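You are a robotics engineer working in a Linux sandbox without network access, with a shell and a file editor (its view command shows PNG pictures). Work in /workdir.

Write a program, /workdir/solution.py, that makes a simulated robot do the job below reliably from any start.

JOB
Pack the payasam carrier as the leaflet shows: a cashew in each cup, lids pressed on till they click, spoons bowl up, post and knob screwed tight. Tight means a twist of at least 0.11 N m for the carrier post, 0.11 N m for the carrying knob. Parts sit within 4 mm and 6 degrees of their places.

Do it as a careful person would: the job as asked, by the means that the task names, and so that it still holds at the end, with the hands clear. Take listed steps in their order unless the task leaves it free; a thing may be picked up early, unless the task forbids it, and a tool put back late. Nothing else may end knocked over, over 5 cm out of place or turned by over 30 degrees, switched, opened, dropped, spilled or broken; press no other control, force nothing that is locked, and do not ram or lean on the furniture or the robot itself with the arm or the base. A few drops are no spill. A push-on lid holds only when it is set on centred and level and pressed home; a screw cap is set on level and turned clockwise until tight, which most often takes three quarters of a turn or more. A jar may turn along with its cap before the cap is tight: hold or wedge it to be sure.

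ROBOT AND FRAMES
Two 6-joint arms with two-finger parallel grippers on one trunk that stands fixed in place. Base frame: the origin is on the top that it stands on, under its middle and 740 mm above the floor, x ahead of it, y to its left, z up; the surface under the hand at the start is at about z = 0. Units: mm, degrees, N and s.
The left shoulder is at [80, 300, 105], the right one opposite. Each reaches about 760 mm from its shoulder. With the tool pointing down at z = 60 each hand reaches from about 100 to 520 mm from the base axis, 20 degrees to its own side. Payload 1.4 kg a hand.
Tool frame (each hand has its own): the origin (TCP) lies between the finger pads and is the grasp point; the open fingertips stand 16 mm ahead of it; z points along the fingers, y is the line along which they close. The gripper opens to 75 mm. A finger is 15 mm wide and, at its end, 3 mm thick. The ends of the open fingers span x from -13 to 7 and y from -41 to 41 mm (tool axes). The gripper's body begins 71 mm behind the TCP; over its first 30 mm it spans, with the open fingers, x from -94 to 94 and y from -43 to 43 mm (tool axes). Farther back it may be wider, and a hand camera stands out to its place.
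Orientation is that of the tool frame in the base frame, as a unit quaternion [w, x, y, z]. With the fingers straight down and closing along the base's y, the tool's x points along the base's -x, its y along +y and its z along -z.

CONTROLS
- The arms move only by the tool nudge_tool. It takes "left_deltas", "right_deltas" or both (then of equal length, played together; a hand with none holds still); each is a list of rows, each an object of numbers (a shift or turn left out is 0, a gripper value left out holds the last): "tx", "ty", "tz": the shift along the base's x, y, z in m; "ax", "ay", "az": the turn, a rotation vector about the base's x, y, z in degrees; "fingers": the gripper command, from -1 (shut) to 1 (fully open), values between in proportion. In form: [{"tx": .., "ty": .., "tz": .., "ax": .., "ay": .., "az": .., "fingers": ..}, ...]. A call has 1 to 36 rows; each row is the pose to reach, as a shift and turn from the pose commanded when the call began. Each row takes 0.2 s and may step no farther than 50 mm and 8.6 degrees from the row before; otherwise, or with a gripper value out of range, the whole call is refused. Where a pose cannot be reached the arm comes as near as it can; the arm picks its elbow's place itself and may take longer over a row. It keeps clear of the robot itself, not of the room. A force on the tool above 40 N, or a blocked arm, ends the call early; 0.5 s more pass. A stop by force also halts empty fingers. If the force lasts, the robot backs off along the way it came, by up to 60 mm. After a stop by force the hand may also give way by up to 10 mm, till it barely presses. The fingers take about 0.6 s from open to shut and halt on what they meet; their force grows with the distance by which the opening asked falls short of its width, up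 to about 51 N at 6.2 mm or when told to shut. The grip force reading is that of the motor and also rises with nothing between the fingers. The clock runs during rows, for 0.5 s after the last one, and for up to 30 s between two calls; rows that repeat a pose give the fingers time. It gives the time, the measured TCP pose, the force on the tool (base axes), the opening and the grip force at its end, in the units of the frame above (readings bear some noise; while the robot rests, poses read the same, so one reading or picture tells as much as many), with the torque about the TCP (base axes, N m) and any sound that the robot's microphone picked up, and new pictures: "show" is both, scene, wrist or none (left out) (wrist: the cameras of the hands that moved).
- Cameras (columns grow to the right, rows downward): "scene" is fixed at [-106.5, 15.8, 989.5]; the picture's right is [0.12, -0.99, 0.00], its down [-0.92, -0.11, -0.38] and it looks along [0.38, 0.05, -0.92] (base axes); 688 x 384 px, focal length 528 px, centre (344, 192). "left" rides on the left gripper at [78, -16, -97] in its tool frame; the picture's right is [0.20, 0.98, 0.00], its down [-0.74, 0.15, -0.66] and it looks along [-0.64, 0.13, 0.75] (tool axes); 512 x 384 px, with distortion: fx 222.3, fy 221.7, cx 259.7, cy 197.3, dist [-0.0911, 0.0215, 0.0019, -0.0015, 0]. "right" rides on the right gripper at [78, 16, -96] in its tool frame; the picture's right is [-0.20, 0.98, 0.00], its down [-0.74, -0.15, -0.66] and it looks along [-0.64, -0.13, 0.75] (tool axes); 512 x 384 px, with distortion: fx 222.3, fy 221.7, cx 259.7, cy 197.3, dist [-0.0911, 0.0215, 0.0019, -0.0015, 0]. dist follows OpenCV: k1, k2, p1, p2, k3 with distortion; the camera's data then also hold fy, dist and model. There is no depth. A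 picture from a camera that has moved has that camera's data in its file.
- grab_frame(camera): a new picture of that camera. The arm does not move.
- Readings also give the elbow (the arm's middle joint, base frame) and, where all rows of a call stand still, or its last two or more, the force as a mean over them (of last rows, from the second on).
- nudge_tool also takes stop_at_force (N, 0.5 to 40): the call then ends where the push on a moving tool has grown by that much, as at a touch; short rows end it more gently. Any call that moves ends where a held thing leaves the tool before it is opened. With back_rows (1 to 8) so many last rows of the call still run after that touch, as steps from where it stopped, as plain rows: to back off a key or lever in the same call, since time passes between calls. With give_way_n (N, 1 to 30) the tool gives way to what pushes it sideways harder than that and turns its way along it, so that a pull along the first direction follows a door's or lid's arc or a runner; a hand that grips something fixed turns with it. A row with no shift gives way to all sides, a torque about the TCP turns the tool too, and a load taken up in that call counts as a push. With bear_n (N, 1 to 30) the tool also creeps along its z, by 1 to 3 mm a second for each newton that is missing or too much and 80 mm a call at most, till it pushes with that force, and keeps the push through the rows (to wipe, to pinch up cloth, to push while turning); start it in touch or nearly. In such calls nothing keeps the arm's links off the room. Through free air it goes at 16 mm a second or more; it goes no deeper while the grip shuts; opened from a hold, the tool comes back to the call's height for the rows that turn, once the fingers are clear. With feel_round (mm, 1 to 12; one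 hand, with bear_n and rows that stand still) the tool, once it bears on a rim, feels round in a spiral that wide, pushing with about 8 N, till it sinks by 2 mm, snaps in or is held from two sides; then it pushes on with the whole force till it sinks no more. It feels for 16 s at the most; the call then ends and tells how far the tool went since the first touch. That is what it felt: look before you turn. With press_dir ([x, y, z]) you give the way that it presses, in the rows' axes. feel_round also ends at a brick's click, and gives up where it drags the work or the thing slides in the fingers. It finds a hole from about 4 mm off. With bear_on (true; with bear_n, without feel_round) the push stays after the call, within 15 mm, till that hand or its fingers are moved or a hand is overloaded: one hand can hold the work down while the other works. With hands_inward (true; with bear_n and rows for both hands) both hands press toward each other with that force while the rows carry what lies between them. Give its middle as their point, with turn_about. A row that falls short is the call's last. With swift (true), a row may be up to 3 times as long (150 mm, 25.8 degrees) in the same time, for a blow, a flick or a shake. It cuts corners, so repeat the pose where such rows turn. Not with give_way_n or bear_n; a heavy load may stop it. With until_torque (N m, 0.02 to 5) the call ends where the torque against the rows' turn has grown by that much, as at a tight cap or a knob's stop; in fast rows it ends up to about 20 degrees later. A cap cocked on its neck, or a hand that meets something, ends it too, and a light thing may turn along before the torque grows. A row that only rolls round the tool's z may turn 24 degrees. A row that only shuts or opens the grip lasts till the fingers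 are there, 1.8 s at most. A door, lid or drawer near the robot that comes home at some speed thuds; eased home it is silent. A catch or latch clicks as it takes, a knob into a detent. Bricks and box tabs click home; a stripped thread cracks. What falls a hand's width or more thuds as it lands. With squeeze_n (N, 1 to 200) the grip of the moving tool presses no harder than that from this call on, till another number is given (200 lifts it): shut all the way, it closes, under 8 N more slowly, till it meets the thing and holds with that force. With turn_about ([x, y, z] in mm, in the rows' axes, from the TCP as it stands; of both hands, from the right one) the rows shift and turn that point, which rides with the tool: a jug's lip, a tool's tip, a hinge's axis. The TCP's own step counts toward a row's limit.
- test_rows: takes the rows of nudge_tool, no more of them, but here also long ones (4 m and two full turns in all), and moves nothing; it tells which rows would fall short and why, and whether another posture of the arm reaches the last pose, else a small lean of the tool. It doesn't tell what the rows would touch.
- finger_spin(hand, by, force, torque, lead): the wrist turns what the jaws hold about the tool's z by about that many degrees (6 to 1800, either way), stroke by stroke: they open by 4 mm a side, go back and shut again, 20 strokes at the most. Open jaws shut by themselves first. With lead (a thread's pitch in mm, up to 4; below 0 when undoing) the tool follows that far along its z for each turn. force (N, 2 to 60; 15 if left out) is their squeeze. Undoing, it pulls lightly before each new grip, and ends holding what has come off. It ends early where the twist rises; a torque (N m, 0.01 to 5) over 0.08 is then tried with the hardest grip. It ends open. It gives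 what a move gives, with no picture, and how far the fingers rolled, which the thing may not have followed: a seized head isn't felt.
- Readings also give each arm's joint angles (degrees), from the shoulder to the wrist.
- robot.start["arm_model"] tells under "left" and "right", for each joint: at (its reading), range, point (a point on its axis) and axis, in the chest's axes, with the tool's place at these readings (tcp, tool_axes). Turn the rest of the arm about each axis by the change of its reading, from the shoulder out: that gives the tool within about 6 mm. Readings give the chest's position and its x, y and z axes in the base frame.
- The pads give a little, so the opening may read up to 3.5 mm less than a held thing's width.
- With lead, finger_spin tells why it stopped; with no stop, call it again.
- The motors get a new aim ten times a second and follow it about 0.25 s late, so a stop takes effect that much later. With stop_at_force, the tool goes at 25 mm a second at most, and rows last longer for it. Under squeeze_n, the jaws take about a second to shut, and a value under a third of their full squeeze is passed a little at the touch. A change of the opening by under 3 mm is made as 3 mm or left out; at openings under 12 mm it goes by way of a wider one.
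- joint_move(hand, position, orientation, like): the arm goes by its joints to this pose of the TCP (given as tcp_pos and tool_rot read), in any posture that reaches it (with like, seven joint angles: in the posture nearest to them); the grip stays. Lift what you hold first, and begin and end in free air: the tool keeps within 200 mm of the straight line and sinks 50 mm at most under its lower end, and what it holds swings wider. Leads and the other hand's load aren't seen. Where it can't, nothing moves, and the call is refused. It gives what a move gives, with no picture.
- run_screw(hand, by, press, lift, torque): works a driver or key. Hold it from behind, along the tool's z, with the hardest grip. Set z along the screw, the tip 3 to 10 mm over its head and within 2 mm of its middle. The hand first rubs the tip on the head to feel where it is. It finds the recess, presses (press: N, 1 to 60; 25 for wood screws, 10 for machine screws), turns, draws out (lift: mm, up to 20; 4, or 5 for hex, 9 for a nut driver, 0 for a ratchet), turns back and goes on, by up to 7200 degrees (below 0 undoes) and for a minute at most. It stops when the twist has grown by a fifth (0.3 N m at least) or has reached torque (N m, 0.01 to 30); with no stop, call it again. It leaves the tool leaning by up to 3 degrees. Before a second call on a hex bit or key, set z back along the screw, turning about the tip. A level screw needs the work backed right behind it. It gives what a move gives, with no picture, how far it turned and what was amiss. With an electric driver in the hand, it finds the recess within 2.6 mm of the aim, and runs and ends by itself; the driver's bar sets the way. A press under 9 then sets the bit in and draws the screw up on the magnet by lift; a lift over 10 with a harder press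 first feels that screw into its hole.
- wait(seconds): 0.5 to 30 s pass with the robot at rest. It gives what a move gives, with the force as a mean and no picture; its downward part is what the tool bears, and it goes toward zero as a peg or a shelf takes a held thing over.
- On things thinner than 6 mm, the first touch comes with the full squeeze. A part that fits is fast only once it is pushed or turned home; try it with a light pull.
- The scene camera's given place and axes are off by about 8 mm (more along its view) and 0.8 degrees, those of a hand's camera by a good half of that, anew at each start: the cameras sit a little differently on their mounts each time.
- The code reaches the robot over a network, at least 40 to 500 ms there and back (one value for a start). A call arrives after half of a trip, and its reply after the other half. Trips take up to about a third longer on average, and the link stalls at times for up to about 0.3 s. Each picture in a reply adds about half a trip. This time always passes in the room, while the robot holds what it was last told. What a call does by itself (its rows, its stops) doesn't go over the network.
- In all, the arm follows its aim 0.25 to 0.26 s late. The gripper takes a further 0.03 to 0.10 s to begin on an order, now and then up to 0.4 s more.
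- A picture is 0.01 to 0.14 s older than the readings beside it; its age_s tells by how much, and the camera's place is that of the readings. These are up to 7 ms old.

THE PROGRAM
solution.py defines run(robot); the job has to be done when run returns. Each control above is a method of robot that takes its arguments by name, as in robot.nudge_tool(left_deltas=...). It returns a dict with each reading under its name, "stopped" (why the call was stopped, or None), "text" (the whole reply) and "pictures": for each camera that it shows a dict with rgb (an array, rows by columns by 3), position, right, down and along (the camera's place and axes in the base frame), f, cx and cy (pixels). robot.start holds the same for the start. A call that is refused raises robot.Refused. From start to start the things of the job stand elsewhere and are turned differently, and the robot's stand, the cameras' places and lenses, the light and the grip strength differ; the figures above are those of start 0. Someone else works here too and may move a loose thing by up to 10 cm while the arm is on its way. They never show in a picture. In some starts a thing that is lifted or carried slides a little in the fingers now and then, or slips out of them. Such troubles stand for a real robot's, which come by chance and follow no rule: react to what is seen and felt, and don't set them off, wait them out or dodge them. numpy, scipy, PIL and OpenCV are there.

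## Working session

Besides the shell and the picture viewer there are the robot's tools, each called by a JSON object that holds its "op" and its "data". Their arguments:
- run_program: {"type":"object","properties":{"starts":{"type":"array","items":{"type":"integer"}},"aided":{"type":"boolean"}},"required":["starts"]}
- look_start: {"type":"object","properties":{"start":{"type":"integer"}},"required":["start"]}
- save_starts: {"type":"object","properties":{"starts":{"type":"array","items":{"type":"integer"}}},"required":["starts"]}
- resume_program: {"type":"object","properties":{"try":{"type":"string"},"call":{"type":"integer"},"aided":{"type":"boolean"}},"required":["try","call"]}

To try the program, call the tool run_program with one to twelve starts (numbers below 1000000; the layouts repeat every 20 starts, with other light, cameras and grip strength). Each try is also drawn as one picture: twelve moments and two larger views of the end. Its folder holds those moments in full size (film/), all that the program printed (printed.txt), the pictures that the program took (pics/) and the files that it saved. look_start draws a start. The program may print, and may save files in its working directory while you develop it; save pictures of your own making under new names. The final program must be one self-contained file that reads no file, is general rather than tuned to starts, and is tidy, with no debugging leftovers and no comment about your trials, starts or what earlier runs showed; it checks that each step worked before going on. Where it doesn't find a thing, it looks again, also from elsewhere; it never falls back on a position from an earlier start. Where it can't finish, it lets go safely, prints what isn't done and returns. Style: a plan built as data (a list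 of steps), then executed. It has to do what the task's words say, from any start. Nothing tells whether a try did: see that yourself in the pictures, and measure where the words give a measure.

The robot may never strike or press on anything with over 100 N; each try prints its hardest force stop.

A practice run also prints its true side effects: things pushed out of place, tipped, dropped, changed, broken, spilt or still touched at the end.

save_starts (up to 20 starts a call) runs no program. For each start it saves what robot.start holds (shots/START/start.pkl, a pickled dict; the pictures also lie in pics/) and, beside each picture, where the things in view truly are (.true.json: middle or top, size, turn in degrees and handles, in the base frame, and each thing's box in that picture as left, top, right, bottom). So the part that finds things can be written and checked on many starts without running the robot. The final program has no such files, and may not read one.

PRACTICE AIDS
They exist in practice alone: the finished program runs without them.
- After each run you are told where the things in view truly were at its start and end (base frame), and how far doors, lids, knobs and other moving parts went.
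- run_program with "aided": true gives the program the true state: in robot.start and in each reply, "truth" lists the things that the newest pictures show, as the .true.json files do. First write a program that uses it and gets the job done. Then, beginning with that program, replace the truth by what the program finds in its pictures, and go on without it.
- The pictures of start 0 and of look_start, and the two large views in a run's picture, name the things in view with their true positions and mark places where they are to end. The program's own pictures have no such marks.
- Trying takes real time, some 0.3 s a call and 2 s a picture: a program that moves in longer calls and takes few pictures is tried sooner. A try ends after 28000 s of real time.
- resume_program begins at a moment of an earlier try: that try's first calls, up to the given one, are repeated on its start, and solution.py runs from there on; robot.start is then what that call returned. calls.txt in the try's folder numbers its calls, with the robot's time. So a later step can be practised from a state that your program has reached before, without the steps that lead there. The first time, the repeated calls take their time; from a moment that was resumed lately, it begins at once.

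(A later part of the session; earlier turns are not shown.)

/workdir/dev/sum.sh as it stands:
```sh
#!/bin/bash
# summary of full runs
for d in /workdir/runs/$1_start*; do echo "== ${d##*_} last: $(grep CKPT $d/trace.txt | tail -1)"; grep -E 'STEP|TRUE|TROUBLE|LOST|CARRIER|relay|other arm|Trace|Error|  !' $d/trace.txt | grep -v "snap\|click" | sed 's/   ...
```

```bash
cd /workdir; dev/sum.sh 027 | cut -c1-400 | head -80
```

```text
== start0 last: 1778 CKPT after 19 False
 |0 {92 left hand out of reach, approached as far as the} {205 stopped in row 18 (left hand): the torque grew b} {214 stopped in row 3 (left hand): the torque grew by} |1 |2 |3 <288 LOST spoon [403. -90. 3.]> |4 |5 |6 |7 |8 |9 |10 |11 |12 T81.2/t0/y40 |13 {700 left hand out of reach, approached as far as the} |14 <749 TROUBLE the fingers closed to 0.7 mm on the washer> |15 {949 stopped in row 31 (
left hand): the torque grew b} {956 stopped in row 3 (left hand): the torque grew by} |16 <963 TROUBLE the spoon is not where it was> <965 LOST spoon [413. -236. 4.]> |17 T3.0/t0/y-2 |18 {1102 left hand out of reach, approached as far as the} |19 <1181 TROUBLE the spoon is not where it was> <1184 LOST spoon [406. -236. 4.]> <1216 TROUBLE the fingers closed to 3.2 mm on the spoon> <1221 TROUBLE the
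 spoon is not where it was> <1223 LOST spoon [407. -239. 4.]> <1364 TROUBLE no spoon was found> <1502 TROUBLE no spoon was found> <1640 TROUBLE no spoon was found> <1778 TROUBLE no spoon was found>
== start1 last: 

== start16 last: 517 CKPT after 8 False
 |0 {87 left hand out of reach, approached as far as the} {192 stopped in row 18 (left hand): the torque grew b} {201 stopped in row 3 (left hand): the torque grew by} |1 |2 <241 TROUBLE the cup is not where it was> <244 LOST cup [296. 171. 4.]> |3 <285 LOST spoon [350. -153. 4.]> |4 {339 right hand out of reach, approached as far as th} |5 |6 |7 <412 TROUBLE the cashew is not where it was> <415 L
OST cashew [377. 193. 4.]> <432 TROUBLE the fingers closed to 0.0 mm on the cashew> <437 TROUBLE the cashew is not where it was> <440 LOST cashew [375. 194. 4.]> <448 TROUBLE the cashew is not where it was> <451 LOST cashew [378. 194. 4.]> <459 TROUBLE the cashew is not where it was> <462 LOST cashew [378. 194. 4.]> <470 TROUBLE the cashew is not where it was> <473 LOST cashew [378. 194. 4.]> |8 <
505 TROUBLE a place is out of the left arm's reach> <507 TROUBLE a place is out of the left arm's reach> <509 TROUBLE a place is out of the left arm's reach> <511 TROUBLE a place is out of the left arm's reach> <513 TROUBLE a place is out of the left arm's reach> <515 TROUBLE a place is out of the left arm's reach> <517 TROUBLE a place is out of the left arm's reach>
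== start17 last: 518 CKPT after 6 False
 |0 {146 stopped in row 4 (left hand): the torque grew by} {197 stopped in row 14 (left hand): the torque grew b} {206 stopped in row 3 (left hand): the torque grew by} |1 |2 |3 |4 |5 |6 GUARD <398 TROUBLE the cashew is not where it was> <400 LOST cashew [142. 218. -0.]> GUARD GUARD GUARD GUARD <440 TROUBLE the fingers closed to 0.0 mm on the cashew> GUARD GUARD GUARD GUARD <475 TROUBLE the finger
s closed to 3.7 mm on the cashew> <481 TROUBLE the cashew is not where it was> <484 LOST cashew [166. 284. 4.]> GUARD <494 TROUBLE the cashew is not where it was> <496 LOST cashew [142. 218. 0.]> GUARD <506 TROUBLE the cashew is not where it was> <508 LOST cashew [142. 216. 0.]> GUARD <518 TROUBLE the cashew is not where it was>
== start19 last: 

== start2 last: 1151 CKPT after 19 True
 |0 {92 left hand out of reach, approached as far as the} {223 stopped in row 19 (left hand): the torque grew b} {230 stopped in row 3 (left hand): the torque grew by} |1 |2 |3 <307 LOST cup [393. 252. 4.]> |4 |5 |6 |7 |8 |9 {505 left hand out of reach, approached as far as the} T249.2/t0/y-5 |10 T188.8/t0/y-5 |11 {613 left hand out of reach, approached as far as the} T214.0/t0/y-5 |12 |13 {724 le
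ft hand out of reach, approached as far as the} |14 |15 {967 stopped in row 5 (left hand): the torque grew by} {974 stopped in row 3 (left hand): the torque grew by} |16 T3.4/t2/y-1 |17 T3.8/t3/y-5 |18 T2.8/t1/y-6 |19 T1.2/t0/y5
== start5 last: 

== start9 last: 933 CKPT after 14 False
 |0 {183 stopped in row 16 (right hand): the torque grew } {190 stopped in row 3 (right hand): the torque grew b} |1 |2 |3 |4 |5 |6 |7 |8 |9 |10 T79.2/t0/y-31 |11 T80.1/t0/y-31 |12 |13 |14 <812 TROUBLE the washer does not go in> {836 stops so far: 1, the hardest at 40 N | stopped i} <836 TROUBLE the right arm was stopped: stopped in row 2 (right hand): the force on the tool passed its limit at 40 
N (the readings are from after the stop); the commanded pose is now the measured one> {837 stops so far: 1, the hardest at 40 N []} {838 stops so far: 1, the hardest at 40 N []} {839 stops so far: 1, the hardest at 40 N []} {842 stops so far: 1, the hardest at 40 N []} {843 stops so far: 1, the hardest at 40 N []} {844 stops so far: 1, the hardest at 40 N []} {845 stops so far: 1, the hardest at 4
0 N []} {846 stops so far: 1, the hardest at 40 N []} {847 stops so far: 1, the hardest at 40 N []} {848 stops so far: 1, the hardest at 40 N []} {849 stops so far: 1, the hardest at 40 N []} {850 stops so far: 1, the hardest at 40 N []} {852 stops so far: 1, the hardest at 40 N []} {853 stops so far: 1, the hardest at 40 N []} {854 stops so far: 1, the hardest at 40 N []} {855 stops so far: 1, th
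e hardest at 40 N []} {856 stops so far: 2, the hardest at 40 N | stopped i} <856 TROUBLE the right arm was stopped: stopped in row 1 (right hand): the force on the tool passed its limit at 40 N (the readings are from after the stop); the commanded pose is now the measured one> {857 stops so far: 2, the hardest at 40 N []} {858 stops so far: 2, the hardest at 40 N []} {859 stops so far: 2, the har
dest at 40 N []} {862 stops so far: 2, the hardest at 40 N []} {863 stops so far: 2, the hardest at 40 N []} {864 stops so far: 2, the hardest at 40 N []} {865 stops so far: 2, the hardest at 40 N []} {866 stops so far: 2, the hardest at 40 N []} {867 stops so far: 2, the hardest at 40 N []} {868 stops so far: 2, the hardest at 40 N []} {869 stops so far: 2, the hardest at 40 N []} {870 stops so f
ar: 2, the hardest at 40 N []} {872 stops so far: 2, the hardest at 40 N []} {873 stops so far: 2, the hardest at 40 N []} {874 stops so far: 2, the hardest at 40 N []} {875 stops so far: 3, the hardest at 41 N | stopped i} <875 TROUBLE the right arm was stopped: stopped in row 1 (right hand): the force on the tool passed its limit at 41 N (the readings are from after the stop); the commanded pose
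 is now the measured one> {876 stops so far: 3, the hardest at 41 N []} {877 stops so far: 3, the hardest at 41 N []} {878 stops so far: 3, the hardest at 41 N []} {881 stops so far: 3, the hardest at 41 N []} {882 stops so far: 3, the hardest at 41 N []} {883 stops so far: 3, the hardest at 41 N []} {884 stops so far: 3, the hardest at 41 N []} {885 stops so far: 3, the hardest at 41 N []} {886 s
tops so far: 3, the hardest at 41 N []} {887 stops so far: 3, the hardest at 41 N []} {888 stops so far: 3, the hardest at 41 N []} {889 stops so far: 3, the hardest at 41 N []} {891 stops so far: 3, the hardest at 41 N []} {892 stops so far: 3, the hardest at 41 N []} {893 stops so far: 3, the hardest at 41 N []} {894 stops so far: 3, the hardest at 41 N []} {895 stops so far: 4, the hardest at 4
1 N | stopped i} <895 TROUBLE the right arm was stopped: stopped in row 1 (right hand): the force on the tool passed its limit at 41 N (the readings are from after the stop); the commanded pose is now the measured one> {896 stops so far: 4, the hardest at 41 N []} {897 stops so far: 4, the hardest at 41 N []} {898 stops so far: 4, the hardest at 41 N []} {901 stops so far: 4, the hardest at 41 N [
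]} {902 stops so far: 4, the hardest at 41 N []} {903 stops so far: 4, the hardest at 41 N []} {904 stops so far: 4, the hardest at 41 N []} {905 stops so far: 4, the hardest at 41 N []} {906 stops so far: 4, the hardest at 41 N []} {907 stops so far: 4, the hardest at 41 N []} {908 stops so far: 4, the hardest at 41 N []} {909 stops so far: 4, the hardest at 41 N []} {911 stops so far: 4, the har
dest at 41 N []} {912 stops so far: 4, the hardest at 41 N []} {913 stops so far: 5, the hardest at 46 N | stopped i} <913 TROUBLE the right arm was stopped: stopped in row 1 (right hand): the force on the tool passed its limit at 46 N (the readings are from after the stop); the commanded pose is now the measured one> {914 stops so far: 5, the hardest at 46 N []} {915 stops so far: 5, the hardest 
at 46 N []} {916 stops so far: 5, the hardest at 46 N []} {919 stops so far: 5, the hardest at 46 N []} {920 stops so far: 5, the hardest at 46 N []} {921 stops so far: 5, the hardest at 46 N []} {922 stops so far: 5, the hardest at 46 N []} {923 stops so far: 5, the hardest at 46 N []} {924 stops so far: 5, the hardest at 46 N []} {925 stops so far: 5, the hardest at 46 N []} {926 stops so far: 5
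, the hardest at 46 N []} {927 stops so far: 5, the hardest at 46 N []} {929 stops so far: 5, the hardest at 46 N []} {930 stops so far: 5, the hardest at 46 N []} {931 stops so far: 5, the hardest at 46 N []} {932 stops so far: 5, the hardest at 46 N []} {933 stops so far: 6, the hardest at 46 N | stopped i} <933 TROUBLE the right arm was stopped: stopped in row 1 (right hand): the force on the t
ool passed its limit at 41 N (the readings are from after the stop); the commanded pose is now the measured one> {934 stops so far: 6, the hardest at 46 N []} {935 stops so far: 6, the hardest at 46 N []} {936 stops so far: 6, the hardest at 46 N []} {939 stops so far: 6, the hardest at 46 N []} {940 stops so far: 6, the hardest at 46 N []} {941 stops so far: 6, the hardest at 46 N []} {942 stops 
so far: 6, the hardest at 46 N []} {943 stops so far: 6, the hardest at 46 N []} {944 stops so far: 6, the hardest at 46 N []} {945 stops so far: 6, the hardest at 46 N []} {946 stops so far: 6, the hardest at 46 N []} {947 stops so far: 6, the hardest at 46 N []} {949 stops so far: 6, the hardest at 46 N []} {950 stops so far: 6, the hardest at 46 N []} {951 stops so far: 6, the hardest at 46 N [
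]} {952 stops so far: 6, the hardest at 46 N []} {953 stops so far: 6, the hardest at 46 N []} {954 stops so far: 7, the hardest at 46 N | stopped i} {955 stops so far: 7, the hardest at 46 N []} {956 stops so far: 7, the hardest at 46 N []} {957 stops so far: 7, the hardest at 46 N []} {960 stops so far: 7, the hardest at 46 N []} {961 stops so far: 7, the hardest at 46 N []} {962 stops so far: 7
, the hardest at 46 N []} {963 stops so far: 7, the hardest at 46 N []} {964 stops so far: 7, the hardest at 46 N []} {965 stops so far: 7, the hardest at 46 N []} {966 stops so far: 7, the hardest at 46 N []} {967 stops so far: 7, the hardest at 46 N []} {968 stops so far: 7, the hardest at 46 N []} {970 stops so far: 7, the hardest at 46 N []} {971 stops so far: 7, the hardest at 46 N []} {972 s
tops so far: 7, the hardest at 46 N []} {973 stops so far: 8, the hardest at 46 N | stopped i} {974 stops so far: 8, the hardest at 46 N []}
```

```bash
cd /workdir && wc -l src/*.py && cat src/e_job.py | head -480
```

```text
  279 src/a_geo.py
  217 src/b_see.py
  227 src/c_arm.py
  303 src/d_room.py
  687 src/e_job.py
  102 src/z_dev.py
 1815 total


# --------------------------------------------------------------------- job

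TILTS = np.arange(-25, 46, 5.)
SWEEP = ((190, -60), (200, 80), (210, 220), (210, 360), (210, 490), (300, 430), (300, 280), (300, 130))
SWEEP_VARIANTS = ((0, 0, 10), (25, 50, -25), (-20, -60, 10), (30, -20, -5))
LOOSE_KINDS = (PLATE, CUP, LID, KNOB, WASHER, POST, SPOON, CASHEW)
NUDGED = resting(5, 0.1, 3)
DITHER = ((0, 0), (0, 0), (1.5, 0), (-1.5, 0), (0, 1.5), (0, -1.5), (3, 0), (-3, 0))
PITCH, TIGHT = 1.25, 0.18
ARMS_APART = 115
ATTEMPTS = 7


@dataclass
class Seat:
    """Where a part is set: its pose on a parent, and how far above that its foot meets the mouth."""
    parent: Body
    local: np.ndarray
    depth: float = 0
    play: float = 2

    def pose(self):
        return self.parent.pose() @ self.local if self.parent else self.local

    def offset(self, body):
        return apply(inv(self.pose()), body.place())

    def holds(self, body, sunk=0.):
        """Whether a part sits here, this far below where it was set."""
        offset = apply(inv(self.pose()), body.middle()) - body.kind.shape.middle + sunk * UP
        if body.kind is CASHEW:
            return norm(offset[:2]) < 16 and abs(offset[2]) < 9
        local = inv(self.pose()) @ body.pose()
        if body.kind is SPOON:
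            return norm(apply(local, BOWL * UP)[:2]) < 6.5 and abs(offset[2]) < 3
        return norm(offset[:2]) < 3.8 and abs(offset[2]) < 3 and lean(local) < 5.5


@dataclass
class Grasp:
    """A way to move a part: the arm, its tilt, and its yaws on the part and at the seat."""
    cost: float
    arm: Arm
    tilt: float
    take: float
    leave: float


def gripping(kind, yaw, tilt):
    """The tool's pose in the frame of a part that it grips."""
    axes = pointing(yaw, tilt)
    height = kind.tips + np.maximum(4 * np.sin(tilt * RAD), -8 * np.sin(tilt * RAD))
    return frame(np.multiply.outer(height, UP) - axes @ TIP, axes)


def slipping(body):
    """The doubt about a held part that may have slid or swung in the fingers."""
    shift = lever(body.local[:3, 3] - TIP + 5 * UP)
    return shift @ spread(2, 0.3, 3, 1, 6, 2) @ shift.T


def settling(body):
    """The doubt about a part that was let go and may have dropped or tipped a little."""
    if body.kind is CASHEW:
        return spread(4, 4, 2, 4, 4, 15)
    return spread(1.8, 0.6, 0.2, 2, 4, 2) if body.kind is SPOON else spread(2, 2, 2.5, 4, 4, 4)


class Job:
    def __init__(self, robot):
        self.room = Room(robot)
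        self.arms, self.packed, self.done = self.room.arms, {}, []
        self.mishaps, self.random, self.undo = 0, np.random.default_rng(0), None

    # ---- finding things

    def park(self, arm):
        place = np.array([210, 400 * arm.side, 180])
        if norm(arm.place() - place) > 30:
            self.room.travel(arm, frame(place, pointing(20 * arm.side, 12)), pace=40)

    def call(self, arm):
        """Makes room for this arm."""
        self.park(self.room.other(arm))

    def nearest(self, place):
        return min(self.arms, key=lambda arm: norm(place - arm.chain.points[0]))

    def inspect(self, arm, place, back, height, yaw, tilt=15, doubts=None):
        """Looks at a place from above, turned by yaw from the arm's own heading."""
        yaw += arm.heading(place)
        return self.room.view(arm, place * [1, 1, 0] + spin(yaw) @ (-back, 0, height), yaw, tilt, doubts)

    def find_carrier(self, arm):
        room = self.room
        middle = room.carrier.place()[1] if room.carrier else 0
        for y, z in ((60, 190), (-60, 190), (160, 190), (0, 210), (-130, 180), (250, 190)):
            shot = room.view(arm, (190, middle + y * arm.side, z), -20 * arm.side, 10)
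            if room.sees_carrier(shot) or room.catch_carrier(shot):
                return
        raise Trouble('the carrier was not found')

    def calibrate(self, arm):
        """Has a camera see the carrier from several sides."""
        room, seen = self.room, 0
        self.call(arm)
        self.find_carrier(arm)
        for back, height, yaw, tilt in ((60, 190, 0, 15), (15, 140, 45, 25), (15, 140, -45, 25)) * 3:
            shot = self.inspect(arm, room.carrier.place(), back, height, yaw, tilt)
            seen = seen + 1 if shot.shows(room.carrier) else int(room.catch_carrier(shot))
            if seen == 3:
                return
        raise Trouble(f'the {arm.name} camera cannot follow the carrier')

    def sweep(self, arm, ahead, aside, tilt):
        """Pictures of this arm's half of the table."""
        self.call(arm)
        return [self.room.view(arm, (x + ahead, (y + aside) * arm.side, 175), -25 * arm.side * (y < 100), tilt)
                for x, y in SWEEP]

    def notice(self, shots):
        """Adds the things that are still missing and that these shots show."""
        room = self.room
        for kind in LOOSE_KINDS:
            missing = kind.count - len(room.all(kind))
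            if not missing:
                continue
            cov = spread(4, 3, 0.5, 2, 3, 1) if kind is SPOON else resting(3.5, 0.2, 15 * (kind is CASHEW))
            found = [(score, room.backing(kind, pose, cov, shots), pose)
                     for score, pose in room.search(kind, shots, missing + 1) if score > 0.09]
            for score, support, pose in sorted(found, key=lambda f: -f[0] * f[1])[:missing]:
                if support > kind.clear and score * support > 0.04:
                    room.add(kind, pose, cov)
                    say('NOTICED', kind.name, pose[:3, 3].round(), round(score, 2), round(support, 2))
                    if kind is SPOON and all(norm(b.place() - pose[:3, 3]) > 20 for b in room.all(STAND)):
                        room.add(STAND, frame(pose[:3, 3] - (3, 0, 0)), resting(3))

    def survey(self):
        room, shots = self.room, []
        for arm in self.arms:
            seen = 0
            for yaw, opening in ((25, 75), (25, 50), (10, 62), (40, 75), (0, 55), (30, 65)):
                if seen < 3:
                    room.travel(arm, frame((270, 260 * arm.side, 230), pointing(-yaw * arm.side, 45)), opening, 40)
                    arm.grip(opening)
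                    seen += room.see_fingers(arm)
            self.park(arm)
        for arm in self.arms:
            self.calibrate(arm)
            shots += self.sweep(arm, *SWEEP_VARIANTS[0])
        room.find_trays(shots)
        self.notice(shots)
        self.hunt(lambda: [k for k in LOOSE_KINDS if k is not CASHEW and len(room.all(k)) < k.count], 2)
        far = np.median([b.place()[0] for b in room.all(SPOON)] or room.carrier.place()[0] + 100)
        room.leaflet = np.array([far + 45, room.carrier.place()[1], 0])

    def hunt(self, wanted, rounds):
        """Sweeps the table from other viewpoints for as long as some kinds are wanted."""
        for variant in (SWEEP_VARIANTS[1:] + SWEEP_VARIANTS[:1])[:rounds]:
            for arm in self.arms[::1 if {CUP, CASHEW} & set(wanted()) else -1]:
                if wanted():
                    self.notice(self.sweep(arm, *variant))

    def loose(self, kind):
        return [body for body in self.room.all(kind) if body not in self.packed.values()]

    def seek(self, place):
        """Looks round a place from three sides for whatever is missing."""
        arm = self.nearest(place)
        self.call(arm)
        far = norm((place - arm.chain.points[0])[:2]) > 230
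        self.notice([self.inspect(arm, place, 50 if far else -50, 175, yaw, 10 if far else -20) for yaw in (-40, 0, 40)])

    def keep_carrier(self):
        """Finds the carrier again if it is no longer seen where it was."""
        if self.room.carrier.misses > 1:
            arm = self.nearest(self.room.carrier.place())
            self.call(arm)
            self.find_carrier(arm)

    def take_stock(self, kind):
        """Forgets what is no longer seen, and searches until a loose thing of this kind is known."""
        room = self.room
        self.keep_carrier()
        for body in [b for k in LOOSE_KINDS for b in self.loose(k) if b.misses > 2]:
            say('LOST', body.kind.name, body.place().round())
            room.bodies.remove(body)
            self.seek(body.place())
        self.hunt(lambda: [] if self.loose(kind) else [kind], 4)
        if not self.loose(kind):
            raise Trouble(f'no {kind.name} was found')

    # ---- choosing grasps

    def costs(self, arm, body, pose, yaws, rise, gap, inside=None):
        """What it costs to have the hand on a part at this pose, for each yaw and tilt."""
        yaw, tilt = (grid.ravel() for grid in np.meshgrid(yaws, TILTS, indexing='ij'))
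        tools = pose @ gripping(body.kind, yaw, tilt)
        margin = arm.postures(np.array([tools, raised(tools, rise)]))[1].reshape(2, -1).min(0)
        fits = margin > 2
        cost = np.full(len(tools), np.inf)
        if fits.any():
            cloud = hand_cloud(arm, body.kind.width + gap)
            clear = self.room.clearance(tools[fits], cloud, [body, inside])
            cramped = 85 - norm((apply(tools[fits], cloud) - arm.chain.points[0])[..., :2], axis=2).min(1)
            aside = wrapped(bearing(tools[fits, :3, 1]) - 90 - arm.heading(pose[:3, 3]))
            cost[fits] = (np.maximum(9 - margin[fits], 0) ** 2 / 8 + np.maximum(8 - clear, 0) ** 2 / 4
                          + np.maximum(cramped / 7, 0) ** 2 + (aside / 60) ** 2 + np.where(clear < 0, np.inf, 0))
        return cost.reshape(len(yaws), -1)

    def best_grasp(self, body, start, seat):
        """The cheapest way for either arm to move a part from a pose to a seat."""
        kind, found, around = body.kind, [], np.arange(0, 360, 10.)
        takes = np.array(kind.sides, float) if kind.sides else around
        leaves = takes if kind is SPOON else around
        for arm in self.arms:
            cost = self.costs(arm, body, start, takes, 42 if kind is SPOON else 15, 14) + ((TILTS - 12) / 13) ** 2
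            cost = cost[:, None] + self.costs(arm, body, seat.pose(), leaves, seat.depth + 10, 10,
                                              seat.parent if kind is CASHEW else None)
            cost += self.mishaps * self.random.random((len(takes), 1, 1))
            i, j, k = np.unravel_index(cost.argmin(), cost.shape)
            found.append(Grasp(cost[i, j, k], arm, TILTS[k], takes[i], leaves[j]))
        return min(found, key=lambda grasp: grasp.cost)

    def spare_seats(self, body):
        """Where a part can be left for a while: a free tube, or the clearest spot of the table."""
        room = self.room
        if body.kind is SPOON:
            seats = [self.seat(step) for step in PLAN if step.kind is SPOON and step not in self.packed]
            return sorted(seats, key=lambda seat: seat.pose()[1, 3])[:1]
        spots = np.array([(x, y, 0.) for x in range(150, 261, 20) for y in range(-100, 101, 20)])
        x, y, _, radius = room.obstacles([body]).T
        room_left = (np.hypot(spots[:, :1] - x, spots[:, 1:2] - y) - radius).min(1) - body.kind.shape.radius
        spot = spots[np.argmax(np.minimum(room_left, 40) - 0.05 * norm(spots - (200, 0, 0), axis=1))]
        spot[2] = room.floor(spot)
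        return [Seat(None, frame(spot))]

    def route(self, kind, seat):
        """Which loose part to move, how, and where to: its seat, or a stop where the other arm takes over."""
        bodies = self.loose(kind)
        bodies = [body for body in bodies if self.room.aboard(body)] or bodies
        options = [(self.best_grasp(body, body.pose(), seat), body) for body in bodies]
        grasp, body = min(options, key=lambda option: option[0].cost + 2 * option[1].misses)
        cost, best = grasp.cost, (body, grasp, seat)
        for body in bodies if cost > 7 else ():
            for stop in self.spare_seats(body):
                first, second = self.best_grasp(body, body.pose(), stop), self.best_grasp(body, stop.pose(), seat)
                if first.cost + second.cost + 5 < cost and norm(stop.offset(body)) > 15:
                    cost, best = first.cost + second.cost + 5, (body, first, stop)
        if cost == np.inf:
            raise Trouble(f'no arm can bring a {kind.name} there')
        return best

    # ---- taking and leaving

    def take(self, body, grasp):
        room, arm, kind = self.room, grasp.arm, body.kind
        opening = min(kind.width + 15, FULL_OPENING)
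        above = kind.shape.height - kind.tips

        def aim(height=0.):
            return raised(body.pose() @ gripping(kind, grasp.take, grasp.tilt), height)

        def check():
            if not room.look(arm, {body: NUDGED}).shows(body):
                body.misses += 3
                raise Trouble(f'the {kind.name} is not where it was')

        self.call(arm)
        for each in self.arms:
            each.clicked = False
        room.travel(arm, aim(above + 25), max(opening, 45))
        check()
        arm.drive(arm.reaching(aim(min(above, 25) + 6)), 12, opening)
        arm.settle(aim(min(above, 25) + 6), 1.5, TIP)
        check()
        arm.drive(arm.reaching(aim(2)), 8)
        arm.settle(aim(), 1.0, TIP)
        room.look(arm)
        arm.settle(aim(), 1.2, TIP)
        self.pinch(arm, body)
        arm.drive(arm.reaching(raised(arm.pose(), np.array([14, 28, 42] if kind is SPOON else [15]))), 8)
        self.watch(arm)

    def shut(self, arm, body):
        kind = body.kind
        arm.grip(0, squeeze_n=kind.squeeze)
        arm.grip(0)
        if not kind.width - kind.give < arm.width < kind.width + 4:
            self.room.belief.loosen(body, resting(2, 0.1, 5))
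            raise Trouble(f'the fingers closed to {arm.width} mm on the {kind.name}')

    def pinch(self, arm, body):
        """Shuts the fingers on a part, which they centre between their pads."""
        kind = body.kind
        self.shut(arm, body)
        local = inv(arm.pose()) @ body.pose()
        pinch = apply(local, (kind.tips + 5) * UP)
        local = twisted(local, np.array([0, -pinch[1], 0, 0, 0, 0]), pinch)
        axis = local[:3, 2]
        local = twisted(local, np.r_[0, 0, 0, np.cross(axis, unit(axis * [1, 0, 1])) / RAD], pinch * [1, 0, 1])
        shift = lever(local[:3, 3] - pinch)
        cov = shift @ spread(0.8, 0.3, 0.8, 0.6, 1.5, 1) @ shift.T
        if kind is CASHEW:
            cov += spread(1, 1, 1, 6, 6, 6)
        body.attach(arm, arm.pose() @ local, cov)
        arm.held = body

    def holding(self, arm):
        return arm.held and arm.width > arm.held.kind.width - arm.held.kind.give - 2

    def watch(self, arm, helper=None, doubts=None):
        """Checks that the part is still in the fingers and how it sits there, from two sides if there is a helper."""
        room, body = self.room, arm.held
        if not self.holding(arm):
            raise Trouble(f'the {body.kind.name} slipped out of the fingers')
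        room.belief.loosen(body, slipping(body) * (0.15 if helper else 0.01))
        if helper:
            room.look(arm, {} if body.kind is SPOON else {body: slipping(body)})
        return room.look(helper or arm, {body: slipping(body), **(doubts or {})})

    def bring_helper(self, grasp, seat):
        """Sets the idle hand where its camera sees the seat from the side; None if there is no such place."""
        room, arm, helper = self.room, grasp.arm, self.room.other(grasp.arm)
        target, heading = seat.pose()[:3, 3], helper.heading(seat.pose()[:3, 3])
        work = np.array([self.carrying(grasp, seat, height) for height in np.linspace(0, seat.depth + 70, 4)])
        busy, cloud = np.vstack(arm.chain.bones(arm.reaching(work))), hand_cloud(helper, FULL_OPENING)
        poses = np.array([frame(target * [1, 1, 0] + spin(heading + yaw) @ (-back, 0, 0) + height * UP,
                                pointing(heading + yaw, tilt))
                          for back in (95, 115, 135, 160, 190) for height in (125, 150)
                          for tilt in (45, 35, 25, 15, 0) for yaw in (0, 20, -20, 40, -40)])
        joints, margin = helper.postures(poses)
        fits = (margin > 5) & (norm((poses[:, :3, 3] - helper.chain.points[0])[:, :2], axis=1) > 110)
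        for pose, bones in zip(poses[fits], helper.chain.bones(joints[fits])):
            if cdist(bones, busy).min() < ARMS_APART or room.clearance(pose, cloud)[0] < 18:
                continue
            try:
                path = room.course(helper, pose, FULL_OPENING)
            except Trouble:
                continue
            passed = np.vstack(np.linspace([helper.joints, *path[:-1]], path, 6))
            if cdist(np.vstack(helper.chain.bones(passed)), busy).min() > ARMS_APART - 15:
                helper.drive(path, 35, FULL_OPENING)
                say('  helper', np.flatnonzero((poses == pose).all((1, 2))), round(cdist(bones, busy).min()))
                return helper

    def carrying(self, grasp, seat, height, aside=(0, 0)):
        """The tool's pose that has the held part upright, this far above its seat."""
        body, goal = grasp.arm.held, seat.pose()
        axes = spin(bearing(goal[:3, 0])) @ pointing(grasp.leave, grasp.tilt)
        place = apply(goal, spin(grasp.leave) @ (*aside, height))
        if body.kind is not CASHEW:
            axes = righting(axes @ body.local[:3, 2]) @ axes
        return frame(place - axes @ body.local[:3, 3], axes)

    def lower(self, grasp, seat, height, aside=(0, 0), pace=3):
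        grasp.arm.drive(grasp.arm.reaching(self.carrying(grasp, seat, height, aside)), pace, pressing=True)

    def stir(self, grasp, seat, height):
        """Circles under light pressure, to let the part find its mouth."""
        ways = [(r * c, r * s) for r, c, s in zip((1.5, 2, 2, 2, 2, 2, 2, 0), *arc(0, 420, 8))]
        grasp.arm.drive(grasp.arm.reaching(np.array([self.carrying(grasp, seat, height, way) for way in ways])),
                        1.5, pressing=True)

    def hover(self, grasp, seat):
        """Carries the held part to above its seat, and makes sure that the carrier is still there."""
        room, arm = self.room, grasp.arm
        for _ in range(3):
            height = max(seat.depth + 18, TUBE_TOP + 12 - seat.pose()[2, 3])
            room.travel(arm, self.carrying(grasp, seat, height), pace=25)
            if room.sees_carrier(self.watch(arm, doubts={room.carrier: NUDGED})) or not room.aboard(seat.parent):
                return
            say('  CARRIER?')
            self.find_carrier(arm)
        raise Trouble('the carrier cannot be made out')

    def insert(self, grasp, seat):
        """Lines the held part up over its seat and lets it down, until it goes in; returns the helper, if any."""
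        arm, mouth = grasp.arm, seat.depth
        body = arm.held
        self.hover(grasp, seat)
        helper = self.bring_helper(grasp, seat) if seat.play < 2 else None
        self.watch(arm, helper)
        for aside in DITHER:
            arm.drive(arm.reaching(self.carrying(grasp, seat, mouth + 8, aside)), 8)
            if arm.hindered:
                helper = self.call(arm)
            arm.settle(self.carrying(grasp, seat, mouth + 4, aside), 1.8, body.local[:3, 3])
            self.watch(arm, helper)
            arm.settle(self.carrying(grasp, seat, mouth + 3, aside), seat.play, body.local[:3, 3])
            probe = max(mouth - 8, -3) if body.kind is not CASHEW else 0
            self.lower(grasp, seat, probe, aside)
            say('  first', seat.offset(body).round(1), round(lean(body.pose()), 1), arm.force)
            if mouth and seat.offset(body)[2] > max(mouth - 3, 3) and body.kind is not SPOON:
                self.stir(grasp, seat, probe)
                say('  stirred', seat.offset(body).round(1), round(lean(body.pose()), 1), arm.force)
            self.watch(arm, helper)
            say('  seen', seat.offset(body).round(1), round(lean(body.pose()), 1))
            if body.kind is SPOON:
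                if seat.offset(body)[2] < mouth - 3.5 and norm(seat.offset(body)[:2]) < 7:
                    self.prop(grasp, seat)
                    return helper
                continue
            for push in (3, 6):
                if 1.2 < seat.offset(body)[2] < (mouth - 2.5 if mouth else 20):
                    self.lower(grasp, seat, -push, pace=4)
                    self.watch(arm, helper)
                    say('  second', seat.offset(body).round(1), round(lean(body.pose()), 1), arm.force)
            if seat.holds(body):
                return helper
        raise Trouble(f'the {body.kind.name} does not go in')

    def prop(self, grasp, seat):
        """Stands a spoon flat against that wall of its tube which its bowl weighs to, so that it stays upright."""
        arm, body, goal = grasp.arm, grasp.arm.held, seat.pose()
        bowl = apply(body.local, BOWL * UP)

        def foot_first(height):
            pose = self.carrying(grasp, seat, height, (TUBE_PLAY + 2.5, 0))
            return twisted(pose, np.r_[0, 0, 0, -1.7 * goal[:3, 1]], apply(pose, body.local[:3, 3]))

        self.lower(grasp, seat, 18, pace=4)
        arm.drive(arm.reaching(np.array([foot_first(12), foot_first(5)])), 3)
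        arm.settle(foot_first(4), 1.2, bowl)
        say('  slid', seat.offset(body).round(1), round(lean(body.pose()), 1), arm.force)
        for height in (0.5, -2.5):
            arm.drive(arm.reaching(foot_first(height)), 3, pressing=True)
        say('  down', seat.offset(body).round(1), (apply(inv(seat.pose()), apply(arm.pose(), bowl))).round(1), arm.force)
        gap = apply(goal, (TUBE_PLAY + 2.5, 0, 0)) - apply(arm.pose(), bowl)
        arm.settle(frame(gap * [1, 1, 0]) @ arm.pose(), 0.6, bowl)
        say('  canted', seat.offset(body).round(1), (apply(inv(seat.pose()), apply(arm.pose(), bowl))).round(1), arm.force)
        if seat.offset(body)[2] > 15:
            raise Trouble('the spoon sticks in its tube')

    def let_go(self, arm, seat):
        body, arm.held = arm.held, None
        arm.drive(arm.joints)
        pose = body.pose()
        arm.grip(min(body.kind.width + (16 if body.kind is SPOON else 10), FULL_OPENING))
        place = apply(seat.pose(), (TUBE_PLAY, 0, 0) if body.kind is SPOON else seat.offset(body) / 2)
        body.attach(seat.parent, frame(place, righting(pose[:3, 2]) @ pose[:3, :3]), settling(body) / 4)
        return self.withdraw(arm, body)

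    def withdraw(self, arm, body):
        arm.rise(body.kind.shape.height - body.kind.tips + 15)
        return self.room.look(arm, {body: settling(body)})

    def confirm(self, arm, shot, body, seat, sunk=0.):
        """Raises if a part is seen to be out of its seat, or missed there; in doubt it is looked at from other sides."""
        for yaw in (30, -30, 0, None):
            say('  placed', seat.offset(body).round(1), apply(inv(seat.pose()) @ body.pose(), BOWL * UP)[:2].round(1) if body.kind is SPOON else '', round(lean(body.pose()), 1), shot.fits.get(body) and round(shot.fits[body].support, 2))
            if shot.shows(body) and seat.holds(body, sunk):
                return
            if yaw is not None:
                self.call(arm)
                shot = self.inspect(arm, body.place(), 25, max(150, body.middle()[2] + 70), yaw, 5, {body: settling(body)})
        if body.kind is not CASHEW and (body.misses > 2 or not seat.holds(body, sunk)):
            raise Trouble(f'the {body.kind.name} does not sit right')

    def home(self, body):
        """The seat that a loose part can be put back on."""
        if body.kind is not SPOON and not self.room.aboard(body):
            return Seat(None, frame(body.place(), spin(bearing(body.pose()[:3, 0]))))

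    def set_aside(self, grasp, home):
        """Frees the hand of a part that could not be placed."""
        arm, body = grasp.arm, grasp.arm.held
        self.call(arm)
        seat = home or self.spare_seats(body)[0]
        yaw = grasp.take if home or body.kind is SPOON else arm.heading(seat.pose()[:3, 3])
        self.insert(Grasp(0, arm, grasp.tilt, yaw, yaw), seat)
        self.let_go(arm, seat)

    def move(self, kind, seat):
        """Brings a loose part to a seat, handing it over on the way if that is easier."""
        for _ in range(3):
            self.take_stock(kind)
            body, grasp, stop = self.route(kind, seat)
```

```bash
cd /workdir && sed -n 478,700p src/e_job.py
```

```text
        for _ in range(3):
            self.take_stock(kind)
            body, grasp, stop = self.route(kind, seat)
            say('ROUTE', kind.name, body.place().round(), stop.pose()[:3, 3].round(), round(grasp.cost, 1), grasp.arm.name, grasp.tilt, grasp.take, grasp.leave, 'direct' if stop is seat else 'relay')
            self.undo = grasp, self.home(body)
            self.take(body, grasp)
            say('  width', grasp.arm.width)
            helper = self.insert(grasp, stop)
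            shot = self.let_go(grasp.arm, stop)
            if helper and kind is SPOON:
                self.room.look(helper, {body: settling(body)})
            if stop is seat:
                self.confirm(grasp.arm, shot, body, seat)
                return body
        raise Trouble(f'the {kind.name} did not get to its seat')

    def recover(self):
        """After a mishap, sets down what is still held and gets both hands free."""
        for arm in self.arms:
            body = arm.held
            if body:
                arm.grip(0)
            if self.holding(arm):
                self.set_aside(*self.undo)
                continue
            if body:
                arm.held = None
                body.attach(None, frame(body.place() * [1, 1, 0]), NUDGED)
                body.misses = 3
            arm.grip(min(arm.width + 12, FULL_OPENING))
            arm.rise(np.clip(150 - arm.place()[2], 0, 45))

    # ---- fastening

    def best_swing(self, body):
        """The arm, tilt and yaws that give the widest stroke round a part."""
        found = []
        for arm in self.arms:
            yaws = arm.heading(body.place()) + np.arange(100, -101, -5.)
            costs = self.costs(arm, body, frame(body.place()), yaws, 5, 12)
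            costs -= ((yaws - yaws[20]) / 60)[:, None] ** 2
            for tilt, cost in zip(TILTS, costs.T):
                blocked = np.r_[-1, np.flatnonzero(cost > 2), len(yaws)]
                k = np.diff(blocked).argmax()
                span = yaws[blocked[k] + 1:blocked[k + 1]][:35]
                found.append((len(span) - abs(tilt - 3) / 5, arm, tilt, span))
        return max(found, key=lambda swing: swing[0])[1:]

    def stroke(self, arm, body, yaws, around):
        """Grips a part and turns it through these yaws; returns how far it got and whether it resisted."""
        room, kind = self.room, body.kind
        arm.drive(arm.reaching(around(np.linspace(self.yaw(arm, yaws), yaws[0], len(yaws)))), 12)
        room.look(arm)
        arm.settle(around(yaws[0]), 1.6, TIP)
        self.shut(arm, body)
        turns = (yaws[1:] - yaws[0])[:, None] * [0, 0, PITCH / 360, 0, 0, 1]
        path = arm.reaching(np.array([twisted(arm.pose(), twist, body.place()) for twist in turns]))
        limit = dict(bear_n=6, press_dir=[0, 0, -1], until_torque=TIGHT) if yaws[1] < yaws[0] else {}
        resisted = 'torque' in (arm.drive(path, **limit)['stopped'] or '')
        turned = yaws[0] - self.yaw(arm, yaws)
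        arm.grip(kind.width + 14)
        body.local[2, 3] -= turned / 360 * PITCH
        room.belief.loosen(body, spread(0.1, 0.1, 0.4, 0.1, 0.1, 0))
        room.belief.loosen(room.carrier, resting(0.6, 0, 0.5))
        room.look(arm, {room.carrier: resting(3, 0.1, 15)})
        return turned, resisted

    def yaw(self, arm, near):
        return wrapped(bearing(arm.pose()[:3, 1]) - 90 - np.mean(near)) + np.mean(near)

    def screw(self, body, seat, sink):
        """Turns a part clockwise, stroke by stroke, until it is down and resists."""
        room, kind = self.room, body.kind
        arm, tilt, yaws = self.best_swing(body)
        say('SWING', arm.name, tilt, round(yaws[0]), round(yaws[-1]))

        def around(yaw):
            return frame(body.place()) @ gripping(kind, yaw, tilt + 0 * yaw)

        self.call(arm)
        room.travel(arm, raised(around(yaws[0]), kind.shape.height - kind.tips + 15), kind.width + 16)
        if not room.sees_carrier(room.look(arm, {room.carrier: NUDGED})):
            room.carrier.misses += 2
            raise Trouble('the carrier is not where it was')
        arm.drive(arm.reaching(raised(around(yaws[0]), np.array([20, 10, 2]))), 8)
        total, stops = 0, 0
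        while stops < 2 and total < sink / PITCH * 360 + 900:
            turned, resisted = self.stroke(arm, body, yaws, around)
            total, stops = total + max(turned, 20), stops + 1 if resisted else 0
            say('  stroke', round(turned), resisted, seat.offset(body).round(2), round(lean(body.pose()), 1), arm.torque, room.carrier.place().round(1), round(bearing(room.carrier.pose()[:3, 0]), 1))
        if seat.offset(body)[2] > 2.5 - sink:
            for _ in range(int(min(total, 900) / np.ptp(yaws)) + 1):
                self.stroke(arm, body, yaws[::-1], around)
            self.withdraw(arm, body)
            raise Misfit(f'the {kind.name} does not run down its thread')
        self.confirm(arm, self.withdraw(arm, body), body, seat, sink)

    def press(self, body, seat, sink):
        """Presses a lid home with the shut fingertips, harder and harder until it clicks."""
        room, arm = self.room, self.nearest(body.place())
        top = apply(body.pose(), (0, 0, body.kind.shape.height))
        axes = np.array([pointing(arm.heading(top) + yaw, tilt)
                         for tilt in TILTS[TILTS >= 0] for yaw in (0, 20, -20, 40, -40)])
        poses = frame(top - axes @ TIP, axes)
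        clear = room.clearance(poses, hand_cloud(arm, 0), [body, seat.parent])
        pose = poses[np.argmax((arm.postures(raised(poses, 15))[1] > 6) & (clear > 8))]

        def aim(height):
            return frame(apply(body.pose(), (body.kind.shape.height + height) * UP) - top) @ pose

        self.call(arm)
        room.travel(arm, aim(25), 30)
        if not room.sees_carrier(room.look(arm, {room.carrier: NUDGED})):
            room.carrier.misses += 2
            raise Trouble('the carrier is not where it was')
        arm.drive(arm.reaching(aim(6)), 8, 0)
        arm.grip(0, squeeze_n=25)
        arm.settle(aim(3), 1.2, TIP)
        for force in (12, 18, 24, 30, 30):
            arm.command([arm.joints + arm.lag] * 12, bear_n=force, press_dir=[0, 0, -1])
            say('  press', force, (apply(arm.pose(), TIP) - top).round(1), arm.force)
            if arm.clicked:
                break
        arm.rise(25)
        arm.grip(FULL_OPENING)
        if not arm.clicked:
            room.look(arm, {body: settling(body)})
            raise Misfit('the lid does not click')
        body.attach(seat.parent, raised(seat.pose(), -sink), spread(*[0.3] * 6))

    # ---- steps

    def seat(self, step):
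        parent = self.packed[step.on] if step.on else self.room.carrier
        return Seat(parent, frame(step.at), step.depth, step.play)

    def do(self, step):
        seat = self.seat(step)
        if step not in self.packed:
            self.packed[step] = self.move(step.kind, seat)
        if step.fasten:
            self.keep_carrier()
            step.fasten(self, self.packed[step], seat, step.sink)
        self.done.append(step)

    def attempt(self, step):
        """Does a step, beginning it anew after each mishap; returns whether it got done."""
        for self.mishaps in range(ATTEMPTS):
            try:
                if self.mishaps:
                    self.recover()
                self.do(step)
                return True
            except (Trouble, self.room.robot.Refused) as trouble:
                say('TROUBLE', trouble)
                print(f'{step.text}: {trouble}')
                if isinstance(trouble, Misfit):
                    self.packed.pop(step, None)
        return False

    def leave(self):
        """Lets go safely and takes both hands away."""
        for tidy in (self.recover, self.recover, *(lambda arm=arm: self.park(arm) for arm in self.arms)):
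            try:
                tidy()
            except (Trouble, self.room.robot.Refused) as trouble:
                print(trouble)


@dataclass(frozen=True)
class Step:
    """One part to pack: where it is set, on the carrier or on an earlier step's part, and what then fastens it."""
    text: str
    kind: Kind
    at: tuple
    depth: float
    play: float = 0.6
    on: 'Step' = None
    fasten: object = None
    sink: float = 0


THE_POST = Step('post screwed on the stud', POST, (0, 0, DECK + 5.4), 5.6, fasten=Job.screw, sink=4.8)
THE_CUPS = [Step(f'cup {n} in its ring', CUP, (*ring, DECK + 1), RING_TOP - DECK - 1, 1.0)
            for n, ring in enumerate(RINGS, 1)]
PLAN = [
    THE_POST,
    *THE_CUPS,
    *(Step(f'cashew in cup {n}', CASHEW, (0, 0, 44), 0, 2.5, cup) for n, cup in enumerate(THE_CUPS, 1)),
    *(Step(f'lid pressed on cup {n}', LID, (0, 0, 46.8), 7.8, 0.7, cup, Job.press, 1.2)
      for n, cup in enumerate(THE_CUPS, 1)),
    Step('keeper plate on the post', PLATE, (0, 0, 60.2), 31.8, on=THE_POST),
    Step('washer on the post', WASHER, (0, 0, 71.8), 20.2, on=THE_POST),
    Step('knob screwed on the post', KNOB, (0, 0, 86.8), 5.4, on=THE_POST, fasten=Job.screw, sink=6.6),
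    *(Step(f'spoon in tube {n}', SPOON, (*tube, DECK + 0.5), TUBE_TOP - DECK, 0.8) for n, tube in enumerate(TUBES, 1)),
]


def run(robot):
    job = Job(robot)
    try:
        job.survey()
        for step in PLAN:
            if not job.attempt(step):
                break
    except (Trouble, robot.Refused) as trouble:
        print(trouble)
    job.leave()
    missing = [step.text for step in PLAN if step not in job.done]
    print('Not done: ' + '; '.join(missing) if missing else 'The carrier is packed.')
```

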